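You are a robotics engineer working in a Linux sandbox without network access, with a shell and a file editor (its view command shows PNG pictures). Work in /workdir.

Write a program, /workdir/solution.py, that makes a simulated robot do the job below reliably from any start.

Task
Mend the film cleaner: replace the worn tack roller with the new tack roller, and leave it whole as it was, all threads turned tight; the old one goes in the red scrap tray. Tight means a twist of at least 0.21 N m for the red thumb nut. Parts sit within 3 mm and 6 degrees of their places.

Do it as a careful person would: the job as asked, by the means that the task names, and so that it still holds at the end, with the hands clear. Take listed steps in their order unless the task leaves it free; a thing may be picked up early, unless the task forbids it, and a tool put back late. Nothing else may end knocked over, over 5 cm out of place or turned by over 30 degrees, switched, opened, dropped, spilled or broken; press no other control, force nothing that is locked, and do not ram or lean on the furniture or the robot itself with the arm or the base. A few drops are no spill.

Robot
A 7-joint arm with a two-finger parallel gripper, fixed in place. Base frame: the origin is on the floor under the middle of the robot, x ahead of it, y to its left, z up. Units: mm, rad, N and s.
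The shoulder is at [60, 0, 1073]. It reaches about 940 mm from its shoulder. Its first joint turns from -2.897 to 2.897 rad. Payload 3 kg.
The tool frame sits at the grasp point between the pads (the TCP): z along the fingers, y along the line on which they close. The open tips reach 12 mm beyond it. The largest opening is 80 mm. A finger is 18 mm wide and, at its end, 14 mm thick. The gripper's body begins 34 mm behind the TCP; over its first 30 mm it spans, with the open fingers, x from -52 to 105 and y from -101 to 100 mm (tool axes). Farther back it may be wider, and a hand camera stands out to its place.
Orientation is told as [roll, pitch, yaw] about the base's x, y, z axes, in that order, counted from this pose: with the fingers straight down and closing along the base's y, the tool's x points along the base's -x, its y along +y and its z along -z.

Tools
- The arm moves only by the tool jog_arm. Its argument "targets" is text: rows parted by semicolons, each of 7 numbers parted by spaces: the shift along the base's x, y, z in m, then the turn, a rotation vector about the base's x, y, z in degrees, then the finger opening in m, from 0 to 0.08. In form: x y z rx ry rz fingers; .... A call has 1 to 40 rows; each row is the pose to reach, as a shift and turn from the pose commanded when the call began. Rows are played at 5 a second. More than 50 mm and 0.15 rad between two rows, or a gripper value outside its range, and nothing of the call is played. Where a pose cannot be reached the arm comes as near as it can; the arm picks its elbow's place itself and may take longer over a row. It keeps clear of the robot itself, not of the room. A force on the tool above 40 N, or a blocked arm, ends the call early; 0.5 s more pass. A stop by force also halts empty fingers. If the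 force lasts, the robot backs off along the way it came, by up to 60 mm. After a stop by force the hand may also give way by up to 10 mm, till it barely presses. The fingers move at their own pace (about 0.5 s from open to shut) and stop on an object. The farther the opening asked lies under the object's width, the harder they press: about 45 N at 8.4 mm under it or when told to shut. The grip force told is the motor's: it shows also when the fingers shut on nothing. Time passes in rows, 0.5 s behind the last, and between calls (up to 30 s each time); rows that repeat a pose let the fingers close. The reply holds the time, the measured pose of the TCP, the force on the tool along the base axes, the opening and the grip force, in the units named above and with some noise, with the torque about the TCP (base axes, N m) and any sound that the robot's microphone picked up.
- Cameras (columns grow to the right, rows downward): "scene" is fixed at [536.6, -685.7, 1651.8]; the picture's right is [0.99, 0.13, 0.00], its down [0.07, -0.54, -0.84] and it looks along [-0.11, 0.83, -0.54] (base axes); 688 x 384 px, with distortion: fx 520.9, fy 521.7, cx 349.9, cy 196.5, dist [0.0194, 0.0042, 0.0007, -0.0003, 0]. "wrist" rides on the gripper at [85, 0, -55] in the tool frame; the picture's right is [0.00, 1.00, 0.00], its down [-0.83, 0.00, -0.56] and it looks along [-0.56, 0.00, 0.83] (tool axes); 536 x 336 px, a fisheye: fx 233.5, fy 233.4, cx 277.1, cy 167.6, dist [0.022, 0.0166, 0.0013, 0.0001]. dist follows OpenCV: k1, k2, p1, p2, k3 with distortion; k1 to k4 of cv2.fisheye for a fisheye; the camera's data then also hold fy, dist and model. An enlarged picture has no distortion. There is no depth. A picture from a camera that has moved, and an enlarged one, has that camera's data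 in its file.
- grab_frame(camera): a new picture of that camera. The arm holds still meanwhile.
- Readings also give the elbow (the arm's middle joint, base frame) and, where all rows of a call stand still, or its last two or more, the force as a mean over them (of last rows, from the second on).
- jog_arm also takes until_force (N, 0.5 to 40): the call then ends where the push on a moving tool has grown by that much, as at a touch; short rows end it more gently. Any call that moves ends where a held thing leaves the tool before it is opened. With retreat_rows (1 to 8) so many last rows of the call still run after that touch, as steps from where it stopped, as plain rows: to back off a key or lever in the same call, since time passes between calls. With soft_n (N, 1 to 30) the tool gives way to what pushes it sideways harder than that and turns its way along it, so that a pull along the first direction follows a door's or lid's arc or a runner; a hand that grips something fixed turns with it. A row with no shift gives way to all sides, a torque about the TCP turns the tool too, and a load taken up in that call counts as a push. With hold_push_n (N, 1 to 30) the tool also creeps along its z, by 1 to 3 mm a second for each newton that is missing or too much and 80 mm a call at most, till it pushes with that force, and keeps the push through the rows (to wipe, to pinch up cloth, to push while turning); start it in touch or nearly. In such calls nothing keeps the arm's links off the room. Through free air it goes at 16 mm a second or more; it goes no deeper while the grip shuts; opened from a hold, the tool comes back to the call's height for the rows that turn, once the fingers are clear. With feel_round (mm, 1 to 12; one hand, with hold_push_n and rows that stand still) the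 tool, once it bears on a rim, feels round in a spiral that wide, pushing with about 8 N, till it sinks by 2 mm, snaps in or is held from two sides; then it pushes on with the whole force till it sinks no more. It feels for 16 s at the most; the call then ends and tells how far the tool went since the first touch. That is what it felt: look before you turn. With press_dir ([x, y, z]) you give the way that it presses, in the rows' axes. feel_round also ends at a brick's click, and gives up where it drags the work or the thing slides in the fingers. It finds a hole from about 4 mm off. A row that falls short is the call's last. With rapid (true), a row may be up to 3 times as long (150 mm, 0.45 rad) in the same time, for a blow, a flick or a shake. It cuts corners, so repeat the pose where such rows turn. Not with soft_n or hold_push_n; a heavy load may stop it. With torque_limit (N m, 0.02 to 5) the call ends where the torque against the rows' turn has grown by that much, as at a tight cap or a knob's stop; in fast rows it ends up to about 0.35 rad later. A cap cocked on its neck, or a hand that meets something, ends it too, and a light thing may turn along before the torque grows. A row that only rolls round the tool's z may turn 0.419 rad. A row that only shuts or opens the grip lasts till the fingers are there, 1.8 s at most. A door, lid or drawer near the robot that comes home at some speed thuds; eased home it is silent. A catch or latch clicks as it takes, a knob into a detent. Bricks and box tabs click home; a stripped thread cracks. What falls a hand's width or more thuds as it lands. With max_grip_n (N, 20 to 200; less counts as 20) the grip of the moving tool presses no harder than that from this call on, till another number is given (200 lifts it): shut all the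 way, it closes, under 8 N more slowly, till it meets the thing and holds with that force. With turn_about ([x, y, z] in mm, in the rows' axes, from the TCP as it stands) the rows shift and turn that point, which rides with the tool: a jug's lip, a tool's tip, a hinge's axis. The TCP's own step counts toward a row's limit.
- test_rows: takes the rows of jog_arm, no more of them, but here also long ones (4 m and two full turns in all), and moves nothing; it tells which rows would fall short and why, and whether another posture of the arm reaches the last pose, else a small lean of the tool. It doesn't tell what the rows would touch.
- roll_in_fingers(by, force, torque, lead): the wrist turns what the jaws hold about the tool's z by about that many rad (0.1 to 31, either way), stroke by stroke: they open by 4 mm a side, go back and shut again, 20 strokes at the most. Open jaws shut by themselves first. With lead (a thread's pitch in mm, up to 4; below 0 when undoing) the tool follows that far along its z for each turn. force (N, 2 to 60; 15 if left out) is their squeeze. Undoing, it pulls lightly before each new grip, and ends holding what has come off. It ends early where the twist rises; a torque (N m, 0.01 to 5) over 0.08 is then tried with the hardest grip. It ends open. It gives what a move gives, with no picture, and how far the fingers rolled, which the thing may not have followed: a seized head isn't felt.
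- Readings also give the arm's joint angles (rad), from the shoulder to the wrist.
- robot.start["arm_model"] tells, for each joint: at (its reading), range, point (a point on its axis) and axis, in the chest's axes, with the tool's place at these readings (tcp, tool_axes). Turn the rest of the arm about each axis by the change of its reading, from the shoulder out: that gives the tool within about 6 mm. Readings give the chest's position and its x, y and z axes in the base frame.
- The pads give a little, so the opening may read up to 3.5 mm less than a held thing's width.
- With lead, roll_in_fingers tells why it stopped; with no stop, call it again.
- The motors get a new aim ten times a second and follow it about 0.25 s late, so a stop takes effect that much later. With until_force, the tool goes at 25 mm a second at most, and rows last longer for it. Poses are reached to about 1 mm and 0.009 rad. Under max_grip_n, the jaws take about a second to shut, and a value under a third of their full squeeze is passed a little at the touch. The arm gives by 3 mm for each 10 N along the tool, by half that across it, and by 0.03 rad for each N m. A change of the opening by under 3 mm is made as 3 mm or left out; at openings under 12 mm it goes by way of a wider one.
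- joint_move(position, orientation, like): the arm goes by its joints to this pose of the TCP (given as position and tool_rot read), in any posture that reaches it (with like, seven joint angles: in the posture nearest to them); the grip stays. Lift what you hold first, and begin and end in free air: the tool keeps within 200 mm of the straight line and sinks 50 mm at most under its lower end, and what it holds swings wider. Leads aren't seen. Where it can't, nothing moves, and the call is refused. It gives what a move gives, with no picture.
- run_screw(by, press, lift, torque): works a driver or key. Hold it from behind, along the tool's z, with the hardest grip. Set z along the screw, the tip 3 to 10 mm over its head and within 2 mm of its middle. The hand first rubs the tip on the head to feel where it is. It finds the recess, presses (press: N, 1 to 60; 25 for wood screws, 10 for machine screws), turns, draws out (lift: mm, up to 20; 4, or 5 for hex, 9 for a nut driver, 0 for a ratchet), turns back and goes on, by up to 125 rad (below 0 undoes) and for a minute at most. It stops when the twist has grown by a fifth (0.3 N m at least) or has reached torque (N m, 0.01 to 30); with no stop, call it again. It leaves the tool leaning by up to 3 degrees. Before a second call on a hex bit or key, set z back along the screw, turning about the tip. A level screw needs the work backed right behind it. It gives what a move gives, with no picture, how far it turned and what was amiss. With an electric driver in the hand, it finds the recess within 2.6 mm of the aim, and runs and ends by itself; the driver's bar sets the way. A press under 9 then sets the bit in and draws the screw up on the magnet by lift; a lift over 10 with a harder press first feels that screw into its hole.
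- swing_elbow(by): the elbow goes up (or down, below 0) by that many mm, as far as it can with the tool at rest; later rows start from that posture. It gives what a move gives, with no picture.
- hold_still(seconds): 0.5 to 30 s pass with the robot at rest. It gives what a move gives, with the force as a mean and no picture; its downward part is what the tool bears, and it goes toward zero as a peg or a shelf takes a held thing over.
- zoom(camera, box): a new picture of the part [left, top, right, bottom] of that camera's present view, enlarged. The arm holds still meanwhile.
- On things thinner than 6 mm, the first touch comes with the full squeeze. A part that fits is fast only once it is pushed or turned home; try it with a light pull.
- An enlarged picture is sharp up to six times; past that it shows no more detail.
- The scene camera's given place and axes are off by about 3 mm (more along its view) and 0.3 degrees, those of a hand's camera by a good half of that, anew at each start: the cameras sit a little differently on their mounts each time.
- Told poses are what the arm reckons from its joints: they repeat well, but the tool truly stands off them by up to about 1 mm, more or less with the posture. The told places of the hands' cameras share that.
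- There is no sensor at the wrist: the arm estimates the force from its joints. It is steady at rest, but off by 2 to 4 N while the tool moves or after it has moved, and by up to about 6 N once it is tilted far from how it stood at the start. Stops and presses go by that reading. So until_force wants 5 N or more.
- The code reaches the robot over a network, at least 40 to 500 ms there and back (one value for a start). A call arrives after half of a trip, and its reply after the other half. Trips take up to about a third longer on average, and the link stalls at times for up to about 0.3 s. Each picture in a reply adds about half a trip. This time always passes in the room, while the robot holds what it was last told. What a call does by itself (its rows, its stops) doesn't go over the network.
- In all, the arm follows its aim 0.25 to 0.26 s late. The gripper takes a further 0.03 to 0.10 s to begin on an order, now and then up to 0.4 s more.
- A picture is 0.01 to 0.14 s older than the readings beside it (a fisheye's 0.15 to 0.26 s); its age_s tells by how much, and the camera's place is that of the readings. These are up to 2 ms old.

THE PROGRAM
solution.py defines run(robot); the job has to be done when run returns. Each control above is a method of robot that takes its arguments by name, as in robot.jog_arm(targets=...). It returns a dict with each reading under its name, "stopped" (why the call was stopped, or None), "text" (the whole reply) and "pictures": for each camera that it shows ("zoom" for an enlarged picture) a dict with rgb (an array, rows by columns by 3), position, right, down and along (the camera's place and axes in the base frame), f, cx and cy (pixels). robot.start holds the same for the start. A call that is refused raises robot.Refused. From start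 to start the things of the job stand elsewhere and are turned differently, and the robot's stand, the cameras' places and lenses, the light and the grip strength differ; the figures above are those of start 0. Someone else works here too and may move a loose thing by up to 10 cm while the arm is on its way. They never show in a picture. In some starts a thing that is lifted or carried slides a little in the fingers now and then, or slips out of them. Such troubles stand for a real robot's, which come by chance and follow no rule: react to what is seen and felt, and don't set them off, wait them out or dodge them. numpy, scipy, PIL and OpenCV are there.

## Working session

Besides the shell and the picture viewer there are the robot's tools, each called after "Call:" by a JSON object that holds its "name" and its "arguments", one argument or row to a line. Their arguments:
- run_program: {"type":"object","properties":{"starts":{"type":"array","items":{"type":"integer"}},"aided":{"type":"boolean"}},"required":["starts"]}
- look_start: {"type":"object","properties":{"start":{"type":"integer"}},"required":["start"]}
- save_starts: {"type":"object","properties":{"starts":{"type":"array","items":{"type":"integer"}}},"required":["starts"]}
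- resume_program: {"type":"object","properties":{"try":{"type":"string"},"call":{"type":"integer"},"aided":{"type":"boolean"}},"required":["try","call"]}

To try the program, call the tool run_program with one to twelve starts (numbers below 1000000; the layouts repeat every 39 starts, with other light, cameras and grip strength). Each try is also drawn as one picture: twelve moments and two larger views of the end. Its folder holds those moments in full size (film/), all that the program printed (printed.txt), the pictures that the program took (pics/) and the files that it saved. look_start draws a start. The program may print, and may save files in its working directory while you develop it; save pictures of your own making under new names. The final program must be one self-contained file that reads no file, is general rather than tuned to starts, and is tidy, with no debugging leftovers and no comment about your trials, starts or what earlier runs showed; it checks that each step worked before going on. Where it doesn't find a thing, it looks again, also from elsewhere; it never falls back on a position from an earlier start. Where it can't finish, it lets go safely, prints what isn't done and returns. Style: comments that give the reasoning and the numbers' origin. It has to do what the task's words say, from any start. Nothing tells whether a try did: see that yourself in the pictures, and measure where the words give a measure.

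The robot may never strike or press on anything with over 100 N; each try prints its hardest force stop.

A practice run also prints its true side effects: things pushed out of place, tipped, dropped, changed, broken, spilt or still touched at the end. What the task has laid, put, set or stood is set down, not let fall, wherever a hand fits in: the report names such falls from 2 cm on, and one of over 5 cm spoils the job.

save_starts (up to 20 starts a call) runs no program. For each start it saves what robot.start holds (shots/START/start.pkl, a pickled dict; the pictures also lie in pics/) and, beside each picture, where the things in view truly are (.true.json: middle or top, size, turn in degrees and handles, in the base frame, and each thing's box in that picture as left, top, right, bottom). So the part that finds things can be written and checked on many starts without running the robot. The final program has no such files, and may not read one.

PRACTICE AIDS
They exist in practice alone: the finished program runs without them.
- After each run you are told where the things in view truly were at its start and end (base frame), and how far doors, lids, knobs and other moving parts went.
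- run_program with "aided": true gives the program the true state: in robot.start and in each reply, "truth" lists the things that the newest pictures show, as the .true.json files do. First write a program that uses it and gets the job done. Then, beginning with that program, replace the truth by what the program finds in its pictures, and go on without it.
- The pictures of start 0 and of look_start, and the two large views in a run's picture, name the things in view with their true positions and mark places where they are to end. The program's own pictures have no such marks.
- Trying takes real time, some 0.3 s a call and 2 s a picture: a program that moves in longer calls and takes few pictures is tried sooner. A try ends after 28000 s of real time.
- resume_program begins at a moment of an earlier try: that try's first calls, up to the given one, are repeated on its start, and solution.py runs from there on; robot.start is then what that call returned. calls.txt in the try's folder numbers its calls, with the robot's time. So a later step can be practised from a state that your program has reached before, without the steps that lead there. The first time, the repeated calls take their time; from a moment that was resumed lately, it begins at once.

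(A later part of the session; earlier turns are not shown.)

```bash
cd /workdir && ls && wc -l src/*.py && cat build.sh && tail -60 runs/033_start304/log.txt
```

```text
a.py
build.sh
dev.py
e1.py
e10.py
e11.py
e12.py
e2.py
e3.py
e4.py
e5.py
e6.py
e7.py
e8.py
e9.py
ed.py
fix019.pkl
grid.py
lg.py
lib.py
m1.py
m10.py
m11.py
m12.py
m13.py
m14.py
m15.py
m16.py
m2.py
m3.py
m4.py
m5.py
m6.py
m7.py
m8.py
m9.py
mk.sh
mont.py
o1.py
o2.py
o3.py
o3a.txt
o3b.txt
o3c.txt
ortho.py
p1.py
p2.py
p3.py
p4.py
pics
res.sh
runs
shots
solution.py
src
src_023
src_028
start0
t1.py
t2.py
t3.py
t4.py
t5.py
t6.py
t7.py
t_mount.py
tab.py
tv.py
x1.py
x2.py
x3.py
x4.py
xr.py
  106 src/a_geometry.py
  115 src/b_parts.py
  302 src/c_vision.py
  188 src/d_arm.py
  257 src/e_plan.py
  634 src/f_job.py
   78 src/z_dev.py
 1680 total
#!/bin/bash
# build.sh [final | extra files...]
cat src/[a-f]_*.py > solution.py
if [ "$1" != final ]; then cat src/z_dev.py "$@" >> solution.py; fi
python -c "import ast;ast.parse(open('solution.py').read())"
 1320.6 #582  route 3 78 (290.1 -120.7 175.0|r0.0 p-20.0 y-0.2)
 1325.1 #585  inspect (287.2 -121.2 174.8|r0.3 p-7.1 y-0.1) (0.98, 0.99) n 2 hold [ 3.1 -0.  -0.4] tool (290.3 -121.2 174.8|r0.2 p-19.7 y-0.1) 
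 1326.4 #587  spot scrap tray True (290.4 29.7 14.8|r-0.6 p-0.4 y-0.4) (0.9, 0.9) n 1 
 1326.4 #587  plan_scrapping (276.4 38.9 30.7|r23.4 p-0.4 y-0.4) (279.4 39.1 30.3|r23.8 p-11.9 y-5.4)
 1326.4 #587  route 3 77 (279.4 39.1 72.3|r23.8 p-11.9 y-5.4)
 1332.4 #590  !! scrap the tray does not stay in one place
 1332.4 #590 get_clear
 1338.4 #591 scrap worn tack roller
 1338.4 #591  route 3 175 (289.6 -120.3 175.0|r0.0 p-20.0 y-0.3)
 1342.6 #594  inspect (286.8 -120.1 174.7|r0.2 p-7.3 y-0.4) (0.95, 0.96) n 2 hold [ 3.  -0.  -0.5] tool (289.8 -120.1 174.7|r0.1 p-19.8 y-0.4) 
 1343.9 #596  spot scrap tray True (290.6 29.6 14.9|r-0.7 p-0.4 y-0.3) (0.91, 0.91) n 1 
 1343.9 #596  plan_scrapping (276.5 38.8 30.9|r23.3 p-0.4 y-0.3) (279.5 39.0 30.5|r23.8 p-12.0 y-5.3)
 1343.9 #596  route 3 78 (279.5 39.0 72.5|r23.8 p-12.0 y-5.3)
 1349.8 #599  route 3 78 (290.1 -120.4 175.0|r0.0 p-20.0 y-0.2)
 1354.3 #602  inspect (286.6 -120.2 174.5|r0.4 p-7.5 y-0.4) (0.93, 0.94) n 2 hold [ 3.  -0.  -0.3] tool (289.7 -120.2 174.6|r0.3 p-19.9 y-0.4) 
 1355.6 #604  spot scrap tray True (290.5 29.9 15.1|r-0.9 p-0.3 y-0.3) (0.93, 0.93) n 1 
 1355.6 #604  plan_scrapping (276.5 39.2 30.8|r23.1 p-0.3 y-0.3) (279.5 39.3 30.6|r23.5 p-11.8 y-5.3)
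 1355.6 #604  route 3 79 (279.5 39.3 72.6|r23.5 p-11.8 y-5.3)
 1361.6 #607  route 3 79 (289.9 -120.1 175.0|r0.0 p-20.0 y-0.2)
 1366.1 #610  inspect (286.4 -119.9 175.3|r0.0 p-7.7 y-0.1) (0.95, 0.96) n 2 hold [ 3.1 -0.  -0.3] tool (289.5 -119.9 175.5|r-0.1 p-20.2 y-0.1) 
 1367.4 #612  spot scrap tray True (290.5 29.8 14.6|r-0.5 p-0.4 y-0.4) (0.88, 0.88) n 1 
 1367.4 #612  plan_scrapping (276.4 39.0 30.4|r23.5 p-0.4 y-0.4) (279.5 39.1 30.1|r24.0 p-11.8 y-5.4)
 1367.4 #612  route 3 78 (279.5 39.1 72.1|r24.0 p-11.8 y-5.4)
 1373.4 #615  route 3 78 (289.6 -120.2 175.0|r0.0 p-20.0 y-0.3)
 1377.9 #618  inspect (287.2 -120.6 175.1|r0.3 p-7.1 y-0.2) (0.95, 0.97) n 2 hold [ 3.  -0.  -0.4] tool (290.3 -120.6 175.2|r0.2 p-19.6 y-0.3) 
 1379.1 #620  spot scrap tray True (291.0 29.4 15.0|r-0.4 p-0.4 y-0.3) (0.9, 0.9) n 1 
 1379.1 #620  plan_scrapping (276.9 38.5 30.7|r23.6 p-0.4 y-0.3) (280.0 38.7 30.4|r24.0 p-11.8 y-5.4)
 1379.1 #620  route 3 77 (280.0 38.7 72.4|r24.0 p-11.8 y-5.4)
 1384.9 #623  route 3 78 (290.2 -120.6 175.0|r0.0 p-20.0 y-0.3)
 1389.3 #626  inspect (287.3 -120.3 175.2|r0.4 p-7.5 y-0.1) (0.93, 0.94) n 2 hold [ 3.1 -0.  -0.3] tool (290.3 -120.3 175.4|r0.3 p-19.8 y-0.1) 
 1390.6 #628  spot scrap tray True (290.5 29.5 15.2|r-0.5 p-0.4 y-0.3) (0.91, 0.91) n 1 
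 1390.6 #628  plan_scrapping (276.5 38.7 30.9|r23.5 p-0.4 y-0.3) (279.5 38.8 30.7|r23.9 p-11.7 y-5.3)
 1390.6 #628  route 3 78 (279.5 38.8 72.7|r23.9 p-11.7 y-5.3)
 1396.4 #631  route 3 78 (289.8 -120.5 175.0|r0.0 p-20.0 y-0.3)
 1400.8 #634  inspect (287.3 -120.2 173.8|r-0.1 p-7.9 y-0.4) (0.91, 0.95) n 2 hold [3. 0. 0.] tool (290.3 -120.2 174.3|r-0.2 p-19.8 y-0.4) 
 1402.1 #636  spot scrap tray True (290.5 29.8 15.3|r-0.9 p-0.5 y-0.2) (0.9, 0.9) n 1 
 1402.1 #636  plan_scrapping (276.4 39.0 30.9|r23.1 p-0.5 y-0.2) (279.4 39.0 31.0|r23.5 p-11.4 y-5.0)
 1402.1 #636  route 3 80 (279.4 39.0 73.0|r23.5 p-11.4 y-5.0)
 1407.9 #639  route 3 80 (290.1 -120.2 175.0|r0.0 p-20.0 y-0.2)
 1412.4 #642  inspect (287.6 -120.4 173.8|r0.1 p-8.3 y0.0) (0.89, 0.93) n 2 hold [3.  0.  0.2] tool (290.5 -120.4 174.5|r0.0 p-20.1 y0.0) 
 1413.7 #644  spot scrap tray True (290.9 29.4 15.0|r-0.5 p-0.4 y-0.3) (0.88, 0.88) n 1 
 1413.7 #644  plan_scrapping (276.8 38.6 30.2|r23.5 p-0.4 y-0.3) (279.8 38.5 30.4|r23.9 p-11.2 y-5.0)
 1413.7 #644  route 3 79 (279.8 38.5 72.4|r23.9 p-11.2 y-5.0)
 1419.3 #647  route 3 79 (290.3 -120.6 175.0|r0.0 p-20.0 y-0.2)
 1423.7 #650  inspect (287.5 -120.0 174.7|r0.2 p-8.2 y-0.3) (0.91, 0.95) n 2 hold [3.  0.  0.2] tool (290.5 -120.0 175.3|r0.1 p-20.0 y-0.4) 
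 1425.0 #652  spot scrap tray True (290.7 29.7 15.1|r-0.6 p-0.5 y-0.4) (0.9, 0.9) n 1 
 1425.0 #652  plan_scrapping (276.7 39.0 30.7|r23.4 p-0.5 y-0.4) (279.7 38.9 30.9|r23.7 p-11.4 y-5.1)
 1425.0 #652  route 3 80 (279.7 38.9 72.9|r23.7 p-11.4 y-5.1)
 1430.7 #655  !! scrap the tray does not stay in one place
 1430.7 #655 get_clear
 1436.7 #656 get_clear
 1437.5 #657 park worn tack roller
 1437.5 #657  route 3 79 (332.1 -167.1 43.2|r-0.1 p-11.8 y-45.0)
 1443.0 #660  inspect (329.4 -165.2 42.5|r0.1 p-0.6 y-44.8) (0.87, 0.88) n 2 hold [3.  0.  0.6] tool (331.5 -167.3 43.2|r0.0 p-12.1 y-44.8) 
 1443.0 #660  set_down (330.0 -165.0 18.0|r0.0 p0.0 y-45.0)
 1444.3 #662   > jog_arm {'until_force': 7} stopped in row 14: FORCE [] [-1.2, -0.1, 0.0] 33.4  z 758.3 j3,7 [0.264, -1.063]  1447.8
 1451.7 #664  route 3 70 (330.0 -165.0 175.0|r0.0 p-20.0 y-45.2)
 1455.2 #667  spot worn tack roller True (330.3 -164.9 18.0|r0.0 p0.0 y-45.3) (0.79, 0.91) n 30 
 1455.2 #667 route 3 175 (0.0 -120.0 330.0|r0.0 p-15.0 y-90.0)
 1463.4 #668 end; real 1373 cpu 131
```

```bash
cd /workdir && cat src/f_job.py
```

```text
# ======================================================================================
# The job
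# ======================================================================================

# The shares of an outline that have to show for a part to count as seen, and as plainly seen.
FOUND, PLAIN = 0.55, 0.8
# The arm's estimate of a torque carries its joints' friction, up to about 0.2 N m. So a nut is
# run down to half as much again as the 0.21 N m asked for, and then eased on to nearly thrice.
SNUG, TIGHT = 0.33, 0.6
# Where a part does not go in, it is tried a little to each side (machine's x and y).
ASIDE = ((0, 0), (1, 0), (-1, 0), (0, 1), (0, -1), (2, 0), (-2, 0), (1, 1), (-1, -1), (1, -1), (-1, 1))


class Job:
    def __init__(self, robot):
        self.arm = Arm(robot)
        self.nuts = [thumb_nut("left thumb nut"), thumb_nut("right thumb nut")]
        self.bar = bridge_bar()
        self.white = roller("white adhesive roll", "white", "any")
        self.worn = roller("worn tack roller", "mottled", "any")
        self.new = roller("new tack roller", "blue", "blue")
        self.tray = scrap_tray()
        self.parts = [*self.nuts, self.bar, self.white, self.worn, self.new, self.tray]
        self.frame = self.bench = None
        self.seats = {}

    # ---- Finding things ---------------------------------------------------------------

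    def sight_machine(self):
        """Roughly finds the machine. Where the arm hides it, the arm turns aside."""
        arm, start = self.arm, self.arm.pose
        for swing in (0, -25, 20, -50, -75, -100):
            about = shift(*arm.shoulder) @ turn(z=swing * DEG) @ shift(*-arm.shoulder)
            arm.go(about @ start)
            views = [arm.look_from_afar(), arm.look()]
            for view in views:
                pose = find_machine(view, arm.shoulder)
                if pose is not None:
                    # Two cameras far apart tell the distance much better than one.
                    both = fit(views, MACHINE_TOP, pose, (40, 40, 40, 0, 0, 0.05), (30, 15, 8, 4))
                    return both.pose if both.share > FOUND else pose
        raise Mishap("the machine is not in sight")

    def within_reach(self, pose):
        """The pose, drawn toward the robot or pushed away from it as far as reach and room need."""
        arm, bench = self.arm, self.bench
        terrain, hand = bench and bench.terrain(12), surface(hand_boxes(80), 12)
        for pull in sorted(range(-200, 400, 20), key=abs):
            near = shift(*(pull * arm.inward(pose))) @ pose
            if arm.reaches(near) and (bench is None or bench.headroom(terrain, near, hand) > 5):
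                return near
        raise Mishap("a place to look from is out of reach")

    def hover(self, part, tool):
        """Goes to where the camera has a lying part in the middle of its picture, turned as `tool`.

        A held roller fills the picture's middle, so then the hand keeps 150 mm to the side.
        """
        arm = self.arm
        pose = tool_at(place(at_height(part.pose, self.frame[2, 3] + 175)), arm.split(tool)[1] - np.pi, 20 * DEG)
        if arm.held:
            outward = place(pose) - moved(self.frame, (0, 300, 0))  # from the card, which stands tall
            pose = pose @ shift(y=np.copysign(150, pose[:3, 1] @ outward))
        self.travel(self.within_reach(pose))

    def overview(self, x, y=-40):
        """From here the camera takes in the table's depth, and the card is well behind the hand."""
        return self.within_reach(self.frame @ tool_at((x, y, 330), -90 * DEG, 15 * DEG))

    def measure_machine(self):
        """Finds the machine to a few tenths of a mm, and the camera's true seat with it.

        Each nut is seen with the hand turned three ways: an error of the seat turns with the
        hand, the nut does not. Two leaning views tell the seat's height.
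        """
        arm, views = self.arm, []
        self.frame = self.sight_machine()
        for x in (0, -260, 260):
            arm.go(self.overview(x))
            views.append(arm.look())
            near = find_machine(views[-1], arm.shoulder) if x == 0 else None
            self.frame, share, _, _ = fit(views, MACHINE_TOP, self.frame if near is None else near,
                                          (20, 20, 20, 0, 0, 0.05), (20, 10, 5, 3), (0, 0, 0, 0.005, 0.005, 0.005))
        if share < FOUND:
            raise Mishap("the machine is not where it seemed to be")
        close = []
        for x, yaw, pitch in ((STUD, 180, -20), (STUD, 120, 0), (STUD, -135, 0), (STUD, -30, 0),
                              (-STUD, -10, 25), (-STUD, -30, 0), (-STUD, -135, 0), (-STUD, 120, 0)):
            point = moved(self.frame, (x, 0, 190 if pitch else 180))
            arm.go(self.within_reach(tool_at(point, arm.bearing(point) + yaw * DEG, pitch * DEG)))
            close.append(arm.look())
        self.frame, share, _, fix = fit(close, MACHINE_TOP, self.frame, (8, 8, 8, 0, 0, 0.03), (8, 6, 4, 2, 1.2, 1.2),
                                        mount_spread=(3, 3, 4, 0.006, 0.006, 0.006))
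        if share < FOUND:
            raise Mishap("the machine's top does not look as it should")
        arm.mount = arm.mount @ fix
        for view in views:
            view.pose = view.pose @ fix
        return views

    def prepare(self):
        views = self.measure_machine()
        places = {self.nuts[0]: (-STUD, 0, NUT_SEAT), self.nuts[1]: (STUD, 0, NUT_SEAT), self.bar: (0, 0, BAR_SEAT),
                  self.white: (0, 0, ROLL_SEAT), self.worn: (0, 0, TACK_SEAT)}
        for part, point in places.items():
            part.pose = part.seat = self.seats[part] = self.frame @ shift(*point)
        self.seats[self.new] = self.seats[self.worn]
        self.bench = Bench(self.arm, self.frame, self.parts)
        # Nothing is taken apart before the new roller and the tray have been found.
        for part in (self.tray, self.new):
            if not self.spot(part, views):
                views += self.search(part)
        self.bench.learn(views)

    def fit_lying(self, part, views, guess):
        """The tray may lean on the machine's foot; all else lies flat. Wide reaches can catch
        the table's edge or a shadow, so narrow ones come first."""
        spread = [(10, 10, 3), (0.05, 0.05, 0.1)] if part is self.tray else [(10, 10, 1), (0, 0, 0.1)]
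        spread = np.ravel(spread @ np.abs(guess[:3, :3]).round(2))
        views = [view.behind(self.bench.machine_screens()) for view in views]
        return best_match((fit(views, part.looks(guess), guess, spread, reaches)
                           for reaches in ((4, 3, 2, 1.2), (9, 6, 4, 2, 1.2))), PLAIN)

    def ways_to_lie(self, part, guess):
        """Poses to try around a guess. From above, a nut's outline is the same upside down as
        upright, so that is ruled out first, by the boss."""
        if part.kind != "nut":
            return [guess @ level((0, y, 0), yaw * DEG) for y, yaw in ((0, 0), (0, 3), (0, -3), (6, 0), (-6, 0))]
        foot = at_height(level(place(guess)), self.frame[2, 3])
        ways = [(0, 180), (0, 0)] + [(yaw, 90) for yaw in range(0, 360, 30)]
        return [foot @ turn(z=yaw * DEG) @ nut_on_table(lean * DEG) for yaw, lean in ways]

    def spot(self, part, views, around=None):
        """Looks for a part on the table, within 160 mm of a pose or anywhere. Tells if it is found."""
        bench = self.bench
        grid, allowed = bench.grid, True
        if around is not None:
            middle = place(inverse(self.frame) @ around)[:2]
            grid = cells(middle, [190 + part.half[0]] * 2)
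            allowed = np.linalg.norm(grid - middle, axis=-1) < 160
        # Not where other things are: a red key or a corner of the tray may look like a nut.
        taken = bench.floor | (bench.clutter > 0)
        for other in bench.loose(part):
            if other.kind == part.kind or (part.kind, other.kind) == ("nut", "tray"):
                taken = taken | (bench.distance(other, other.pose) < 5)
        allowed = allowed & ~bench.lookup(taken, grid)
        top = TopView([view.behind(bench.machine_screens()) for view in views], self.frame, grid, part.half[2])
        guesses = itertools.chain(top.candidates(part, allowed), [] if around is None else [around])
        match = best_match((self.fit_lying(part, views, pose)
                            for guess in guesses for pose in self.ways_to_lie(part, guess)), PLAIN)
        if match.share < FOUND:
            return False
        # Of the poses that look alike, the nearest keeps the part the way round it was.
        was = match.pose if part.pose is None or part.kind == "nut" else part.pose
        part.pose = max(likenesses(part, match.pose), key=lambda same: same[:3, 0] @ was[:3, 0])
        if part is not self.tray:  # the table's height is known better than one picture tells it
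            part.pose = raised(part.pose, self.frame[2, 3] - part.bottom(part.pose))
        return True

    def look_past(self):
        """A picture in which what the held part hides does not count."""
        arm = self.arm
        view = arm.look()
        return view.behind([(arm.pose @ arm.grasp, -arm.held.half - 2, arm.held.half + 2)]) if arm.held else view

    def search(self, part):
        """Looks the table over from one place after another. Gives the pictures."""
        views = []
        for x, y in ((0, -40), (-260, -40), (260, -40), (130, -160), (-130, -160), (-380, 60), (380, 0)):
            self.travel(self.overview(x, y))
            views.append(self.look_past())
            if self.spot(part, views[-1:]):
                return views
        raise Mishap(f"the {part.name} is nowhere to be seen")

    def find(self, part):
        """Looks for a part that should lie under the hand. Tells if it still lay there."""
        was = part.pose
        if not self.spot(part, [self.look_past()], was):
            self.search(part)
            return False
        end = part.half * (part.kind != "nut")
        return np.linalg.norm(moved(was, end) - moved(part.pose, end)) < 12

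    def seated(self, part, seat, within=1.5):
        """Whether the part is level and down in its seat.

        Heights show best aslant from the front. A roller's blocks are lost in the slots' shade.
        """
        point = place(inverse(self.frame) @ seat)
        self.travel(self.within_reach(self.frame @ tool_at((point[0], -25, max(point[2] + 45, 165)), -90 * DEG)))
        spread = (0.3, 0.3, 5, 0, 0, 0) if part.kind == "nut" else (1, 0.3, 5, 0, 0.05, 0.003)
        match = fit([self.arm.look()], part.solids[:1], seat, spread, (5, 3, 1.5))
        off = inverse(seat) @ match.pose
        return match.share > FOUND and abs(off[2, 3]) < within and tilt(off) < 1 * DEG

    def inspect(self, spread=(2, 0.5, 1.5, 0.02, 0.08, 0.005), sunk=False):
        """Measures how the held part sits now. Between flat pads it can only slide in their
        plane and turn about the line on which they close; a roller can also spin.

        A guess far from the known grasp has to fit clearly better to be believed. Of a part
        that is `sunk` into the machine, blocks and holes are hidden or in shade.
        """
        arm, part = self.arm, self.arm.held
        view = arm.look()
        slides = [shift(x, 0, z) for x, z in ((0, 0), (-5, 0), (5, 0), (0, 5), (0, -5), (-11, 0), (11, 0))]
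        if part.kind == "nut":
            spread = (spread[0], 0.5, spread[2], 0, 0, 0)
        else:
            slides += [turn(y=angle * DEG) for angle in (6, -6, 14, -14, 24, -24)]
        spins = part.kind == "roller" and not sunk
        spread = np.add(spread, (0, 0, 0, 0.08 * spins, 0, 0))
        best, to_beat = None, 0.4
        for slide in slides:
            guess = arm.pose @ slide @ arm.grasp
            match = fit([view], part.solids[:1] if sunk else part.looks(guess), guess, spread, (4, 2, 1.2))
            if match.overall > to_beat:
                best, to_beat = match.pose, match.overall + 0.1
            if to_beat > 0.9:
                break
        if best is not None:
            seen = inverse(arm.pose) @ best
            arm.grasp = turn(y=rotvec(seen @ inverse(arm.grasp))[1]) @ arm.grasp
            arm.grasp[:3, 3] = place(seen) * (1, 0, 1)
            # Square blocks jam in the slots from about 3 degrees on; the fit is good to 1.
            spin = rotvec(inverse(arm.grasp) @ seen)[0]
            if spins and abs(spin) > 1.5 * DEG:
                arm.grasp = arm.grasp @ turn(x=spin)

    # ---- Taking and leaving -----------------------------------------------------------

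    def travel(self, target):
        self.arm.raise_elbow()
        self.arm.go(*self.bench.route(target))

    def close_on(self, part, pose):
        """Shuts the jaws, which draw the part into their middle and line it up with the pads."""
        arm = self.arm
        arm.fingers(0)
        if abs(arm.gap - part.width) > 4:
            arm.fingers(part.width + OPEN_BY)
            raise Mishap(f"the jaws did not close on the {part.name}")
        grasp = inverse(arm.pose) @ pose
        grasp[:3, :3] = (turn(*np.cross((0, 1, 0), grasp[:3, 0]) * grasp[1, 0]) @ grasp)[:3, :3]
        grasp[1, 3] = 0
        arm.held, arm.grasp, part.seat = part, grasp, None

    def let_go(self):
        """Opens the jaws and draws them off the part."""
        arm, part = self.arm, self.arm.held
        arm.held = None
        arm.fingers(part.width + LET_GO_BY)
        arm.creep(way_off(arm.pose) * 45, 5, 20)

    def drag(self, part):
        """Slides a part away from what leaves the hand no room to grip it."""
        arm = self.arm
        tool, way = self.bench.plan_drag(part)
        arm.opening = 0.0
        self.travel(raised(tool, 20))
        arm.creep(place(tool) - place(arm.pose), 1, 15)
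        arm.creep(place(way), 2, 25)
        arm.creep(UP * 40, 5, 20)
        arm.fingers(80)
        part.pose = way @ part.pose

    def pick(self, part, wanted):
        """Takes a part from the table. Someone may move it at any time, so it is looked at
        from above and again just before the fingers go down, until both looks agree."""
        arm = self.arm
        for _ in range(8):
            plan = self.bench.plan_pick(part, wanted)
            self.hover(part, plan[0] @ plan[1] if plan else arm.pose)
            if not self.find(part):
                continue
            plan = self.bench.plan_pick(part, wanted)
            if plan is None:
                self.drag(part)
                continue
            pose, hold, arm.opening = plan
            off = way_off(pose @ hold)
            self.travel(shift(*(off * 45)) @ pose @ hold)
            seen, share, _, _ = self.fit_lying(part, [arm.look()], pose)
            if share < FOUND or np.linalg.norm(place(seen) - place(pose)) > 5:
                continue
            arm.go(shift(*(off * 30)) @ seen @ hold)
            arm.settle(shift(*(off * 30)) @ seen @ hold, within=0.6)
< truncated lines 288-312 >
...()
                return
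        part.seat = seat
        self.let_go()
        raise Mishap(f"the {part.name} sticks")

    def set_down(self, pose):
        """Lowers the held part from just over a pose until it bears on something, and lets go."""
        arm, part = self.arm, self.arm.held
        tool = pose @ inverse(arm.grasp)
        arm.go(raised(tool, 10), step=12)
        # A second, firmer push tells a touch from the jump in the force estimate at a move's start.
        for force in (7, 13):
            arm.creep(UP * (tool[2, 3] - 8 - arm.pose[2, 3]), 1, force)
            if arm.pose[2, 3] < tool[2, 3] + 2.5:
                break
        if arm.pose[2, 3] > tool[2, 3] + 7:
            raise Mishap(f"something lies where the {part.name} was to go")
        part.pose = pose
        self.let_go()

    def park(self, part, next_hold=None):
        """Lays the held part on a free place and sees that it lies there."""
        arm = self.arm
        next_hold = WORK_GRIPS[part.kind] if next_hold is None else next_hold
        pose = self.bench.plan_parking(part, inverse(arm.grasp), next_hold)
        self.travel(raised(pose, 25) @ inverse(arm.grasp))
        self.inspect()
        self.set_down(pose)
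        self.hover(part, arm.pose)
        self.find(part)

    def regrip(self, part, hold):
        """Changes the grip by way of the table, unless it is near the one wanted."""
        for _ in range(5):
            off = min((inverse(hold) @ inverse(same) for same in likenesses(part, self.arm.grasp)),
                      key=lambda pose: np.linalg.norm(rotvec(pose)))
            lean = np.abs(rotvec(off))
            if np.abs(place(off)).max() < 5 and lean[1] < 6 * DEG and lean[0] < 3 * DEG:
                return
            self.park(part, hold)
            self.pick(part, hold)
        raise Mishap(f"the {part.name} cannot be gripped as it has to be")

    # ---- The nuts ---------------------------------------------------------------------

    def over_stud(self, seat):
        """A nut's pose on a stud for which the wrist is in the middle of its range."""
        return level(place(seat), self.arm.bearing(place(seat)) - 135 * DEG)

    def unscrew(self, nut):
        arm, seat = self.arm, self.over_stud(nut.seat)
        tool = seat @ WORK_GRIPS["nut"]
        arm.opening = nut.width + OPEN_BY
        self.travel(raised(tool, 40))
        arm.settle(raised(tool, 40), within=0.4)
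        if arm.creep(UP * (tool[2, 3] - arm.pose[2, 3]), 2, 10) and arm.pose[2, 3] > tool[2, 3] + 3:
            raise Mishap(f"the fingers met something at the {nut.name}")
        # It takes six turns, and one call makes two or three. A nut that does not follow is
        # gripped harder.
        for force in (20, 20, 20, 20, 50, 50, 20, 20):
            arm.roll(by=-31, force=force, lead=-THREAD_PITCH)
            if arm.gap < nut.width + 3:
                break
        else:
            raise Mishap(f"the {nut.name} does not come off")
        self.close_on(nut, arm.pose @ inverse(WORK_GRIPS["nut"]))
        if arm.creep(UP * 15, 1, 15):
            nut.seat = self.seats[nut]
            self.let_go()
            raise Mishap(f"the {nut.name} still hangs on its thread")
        self.inspect((0.5, 0.5, 3, 0, 0, 0))

    def screw_on(self, nut):
        arm, seat = self.arm, self.over_stud(self.seats[nut])
        self.regrip(nut, WORK_GRIPS["nut"])
        # On the thread's start it sits 4 mm lower than on top of the stud.
        start = raised(seat, THREAD_LENGTH)
        start = max(likenesses(nut, start), key=lambda pose: (pose @ inverse(arm.grasp))[:3, 0] @ seat[:3, 0])
        self.travel(raised(start, 12) @ inverse(arm.grasp))
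        self.inspect((1, 0.5, 0.7, 0, 0, 0))
        for aside in ASIDE:
            tool = start @ shift(*np.multiply(aside, 1.4), 0) @ inverse(arm.grasp)
            arm.go(raised(tool, 9))
            arm.settle(raised(tool, 9))
            arm.creep(UP * -13, 0.5, 7)
            if arm.pose[2, 3] < tool[2, 3] + 2.2:
                break
            arm.creep(UP * 5, 1, 20)
        else:
            raise Mishap(f"the {nut.name} does not go onto its stud")
        arm.held, nut.pose, nut.seat = None, seat, self.seats[nut]
        self.tighten(nut)

    def tighten(self, nut):
        """Turns until the twist has risen in two calls running, and sees that the nut is down."""
        arm, stops = self.arm, 0
        for call in range(9):
            # Two calls run the nut nearly down. From then on the pads need the hardest grip,
            # or they slide on it before it is tight.
            reply = arm.roll(by=6 if stops else 31, force=60 if stops or call > 1 else 20,
                             lead=THREAD_PITCH, torque=SNUG)
            stops = stops + 1 if "twist" in (reply["stopped"] or "") else 0
            if stops == 2:
                self.ease_home(nut)
                break
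            # The fingers follow the nut down, but their tips stay 5 mm over the bar.
            arm.go(shift(*(place(nut.seat) + UP * 9 - place(arm.pose))) @ arm.pose, step=2)
        arm.creep(UP * 30, 5, 20)
        if stops < 2 or not self.seated(nut, nut.seat):
            if not self.seated(nut, raised(nut.seat, 5), within=7):
                nut.seat, nut.lost_at = None, nut.pose
            raise Mishap(f"the {nut.name} is not down and tight")

    def ease_home(self, nut):
        """The last twist is slow, so that it ends at once. The pads hold best against a lobe's
        flank, and 46 degrees bring them to one: the lobes are 30 degrees apart."""
        arm = self.arm
        tool = raised(self.over_stud(nut.seat) @ WORK_GRIPS["nut"], 1)
        arm.go(tool, step=2)
        arm.settle(tool, within=0.5)
        arm.fingers(0)
        arm.play([arm.pose @ turn(z=angle * DEG) for angle in range(2, 48, 2)], torque_limit=TIGHT)
        arm.fingers(nut.width + 16)

    # ---- Rollers and bar --------------------------------------------------------------

    def scrap(self, part):
        """Lays the worn roller in the tray. Someone may move that, so it is looked at from
        beside it, where all of it shows, and again from just over it."""
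        arm, tray = self.arm, self.tray
        for _ in range(8):
            self.hover(tray, tray.pose @ min(likenesses(tray, WORK_GRIPS["roller"]),
                                             key=lambda hold: arm.twist(tray.pose @ hold)))
            self.inspect()
            if not self.find(tray):
                continue
            # Another grip means a way over the table, so it costs more.
            holds = [(0, inverse(arm.grasp))] + [(50 + cost, hold) for cost, hold in grips(part, rolls=(0,))]
            pose, hold = self.bench.plan_scrapping(part, tray, holds)
            if hold is not holds[0][1]:
                self.regrip(part, hold)
                continue
            self.travel(raised(pose @ hold, 42))
            match = fit([self.look_past()], tray.solids, tray.pose, (2, 2, 1, 0, 0, 0.01), (3, 2))
            if match.share < FOUND:
                continue
            self.set_down(pose)
            if not self.in_tray(part):
                part.lost_at = pose
                raise Mishap(f"the {part.name} does not lie in the tray")
            return
        raise Mishap("the tray does not stay in one place")

    def in_tray(self, part):
        """Whether a roller lies flat on the tray's floor, where its edges show against the red."""
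        tray, solids = self.tray, roller("", "", "not red", "not red").solids
        self.hover(tray, self.arm.pose)
        view = self.arm.look()
        self.spot(tray, [view], tray.pose)
        was = inverse(tray.pose) @ part.pose
        ways = [(*place(was)[:2], heading(was))] + [(x, y, yaw) for x in (0, -14, 14) for y, yaw in (
            (0, 0), (-14, 0), (14, 0), (-28, 0), (28, 0), (0, 0.2), (0, -0.2))]
        guesses = (tray.pose @ level((x, y, 7), yaw) for x, y, yaw in ways)
        matches = (fit([view], solids, guess, (10, 10, 2, 0, 0, 0.1), (12, 8, 4, 2)) for guess in guesses)
        match = best_match(matches, FOUND)
        if match.share < FOUND:
            return False
        part.pose = match.pose
        ends_at = moved(inverse(tray.pose) @ match.pose, [(-89, 0, 0), (89, 0, 0)])
        return np.all(np.abs(ends_at - (0, 0, 7)) < (112, 42, 6))

    def line_up(self, part, pose):
        """Brings the held part to a pose over the machine, by how it sits in the fingers now."""
        arm = self.arm
        self.regrip(part, WORK_GRIPS[part.kind])
        pose = max(likenesses(part, pose), key=lambda same: (same @ inverse(arm.grasp))[:3, 0] @ self.frame[:3, 0])
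        for _ in range(3):
            self.travel(raised(pose, 16) @ inverse(arm.grasp))
            self.inspect()
            before = arm.grasp
            self.regrip(part, WORK_GRIPS[part.kind])
            if arm.grasp is before:
                break
        arm.go(pose @ inverse(arm.grasp), step=8)
        arm.settle(pose @ inverse(arm.grasp), ends(part, arm.grasp))

    def height_over(self, seat):
        return (self.arm.pose @ self.arm.grasp)[2, 3] - seat[2, 3]

    def slide_in(self, part, seat):
        """Lowers a roller down the slots, which leave its blocks about 0.4 mm of play.

        A push of 3 N on one end turns it in the pads, too little for the arm to feel, so the
        slots' chamfers cannot guide it: it sways through their mouths, and a picture tells
        whether an end has been left hanging.
        """
        arm = self.arm
        for _ in range(3):
            stopped = arm.creep(UP * -10, 0.35, 18, (0.7, 0.7), self.frame)
            self.inspect(sunk=True)
            if stopped or tilt(arm.pose @ arm.grasp) > 7 * DEG:
                return False
        for _ in range(3):
            if self.height_over(seat) > 10:
                arm.creep(UP * (7 - self.height_over(seat)), 1.5, 15, (0.4, 0.4), self.frame)
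            arm.creep(UP * (-4 - self.height_over(seat)), 0.5, 15, (0.4, 0.4), self.frame)
            self.inspect(sunk=True)
            if self.height_over(seat) < 1.8 and tilt(arm.pose @ arm.grasp) < 1.5 * DEG:
                return True
            arm.creep(UP * 2, 1, 20)
        return False

    def slip_over(self, part, seat):
        """Lowers the bar over the studs; its holes leave 0.7 mm of play."""
        arm = self.arm
        if not arm.creep(UP * -10, 0.5, 10, (0.5, 0.5), self.frame):
            arm.creep(UP * (-4 - self.height_over(seat)), 0.8, 10)
        self.inspect(sunk=True)
        return self.height_over(seat) < 2 and tilt(arm.pose @ arm.grasp) < 1.5 * DEG

    def put_in(self, part):
        """Sets a roller or the bar into its seat, and lets go only when it is down."""
        arm, seat = self.arm, self.seats[part]
        top, lower = (STUD_TOP, self.slip_over) if part is self.bar else (POST_TOP, self.slide_in)
        mouth = self.frame @ shift(z=top + part.half[2] + 3)
        for tries, aside in enumerate(ASIDE, 1):
            self.line_up(part, mouth @ shift(*np.multiply(aside, 0.7), 0))
            if lower(part, seat):
                part.pose = part.seat = seat
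                self.let_go()
                if not self.seated(part, seat):
                    raise Mishap(f"the {part.name} is not down in its seat")
                return
            arm.creep(UP * (16 - self.height_over(mouth)), 2, 30)
            if tries % 3 == 0:  # the table squares up a part that sits askew in the fingers
                self.park(part)
                self.pick(part, WORK_GRIPS[part.kind])
        raise Mishap(f"the {part.name} does not go in")

    # ---- The whole --------------------------------------------------------------------

    def take(self, part):
        if part.seat is None:
            self.pick(part, WORK_GRIPS[part.kind])
        elif part.kind == "nut":
            self.unscrew(part)
        else:
            self.lift_out(part)

    def recover(self, part):
        """Finds a part that has slipped. Tells whether it is the worn roller, lying in the tray."""
        lost, seat, part.lost_at = part.lost_at, self.seats[part], None
        part.pose = level(place(at_height(lost, self.frame[2, 3] + part.half[2])), heading(lost))
        if np.linalg.norm(place(lost)[:2] - place(seat)[:2]) < 15 and self.seated(part, seat, within=8):
            part.pose = part.seat = seat
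        elif part is self.worn and np.linalg.norm(place(lost) - place(self.tray.pose)) < 180 and self.in_tray(part):
            return True
        else:
            self.hover(part, self.arm.pose)
            self.find(part)
        return False

    def get_clear(self):
        """Straight up, until nothing is near the hand."""
        arm = self.arm
        rise = self.frame[2, 3] + 200 - arm.pose[2, 3]
        if rise > 0:
            arm.creep(UP * rise, 5, 30)

    def bring(self, part, put):
        """One step of the job. After a mishap it starts over from how things are then."""
        for _ in range(8):
            try:
                if part.lost_at is not None and self.recover(part):
                    return None
                if self.arm.held is not part:
                    self.take(part)
                return put(part)
            except (Mishap, self.arm.robot.Refused) as mishap:
                print(f"Trying again: {mishap}.")
                with contextlib.suppress(Mishap):
                    self.get_clear()
        raise Mishap(f"the {part.name} could not be brought to its place")

    def steps(self):
        off = [(f"take off the {part.name}", part, self.park) for part in (*self.nuts, self.bar, self.white)]
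        back = [(f"put in the {part.name}", part, self.put_in) for part in (self.new, self.white, self.bar)]
        return (off + [("lay the worn tack roller in the tray", self.worn, self.scrap)] + back
                + [(f"tighten the {nut.name}", nut, self.screw_on) for nut in self.nuts])

    def finish(self):
        """Leaves nothing in the hand, and the hand clear."""
        for _ in range(3 if self.bench else 0):
            with contextlib.suppress(Mishap, self.arm.robot.Refused):
                self.get_clear()
                if self.arm.held:
                    self.park(self.arm.held)
                self.travel(self.overview(0, -120))
                return


def way_off(tool):
    """The way in which open fingers leave a part: as steeply up as their plane allows."""
    return unit(UP - tool[:3, 1] * tool[2, 1])


def ends(part, grasp):
    """The part's two ends in the tool frame."""
    return moved(grasp, np.outer((-0.9, 0.9), part.half * (1, 0, 0)))


def run(robot):
    job = Job(robot)
    steps = job.steps()
    try:
        job.prepare()
        while steps:
            job.bring(*steps[0][1:])
            print(f"Done: {steps.pop(0)[0]}.")
    except (Mishap, robot.Refused) as trouble:
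        print(f"Stopped: {trouble}. Not done: {'; '.join(step[0] for step in steps)}.")
    job.finish()
```

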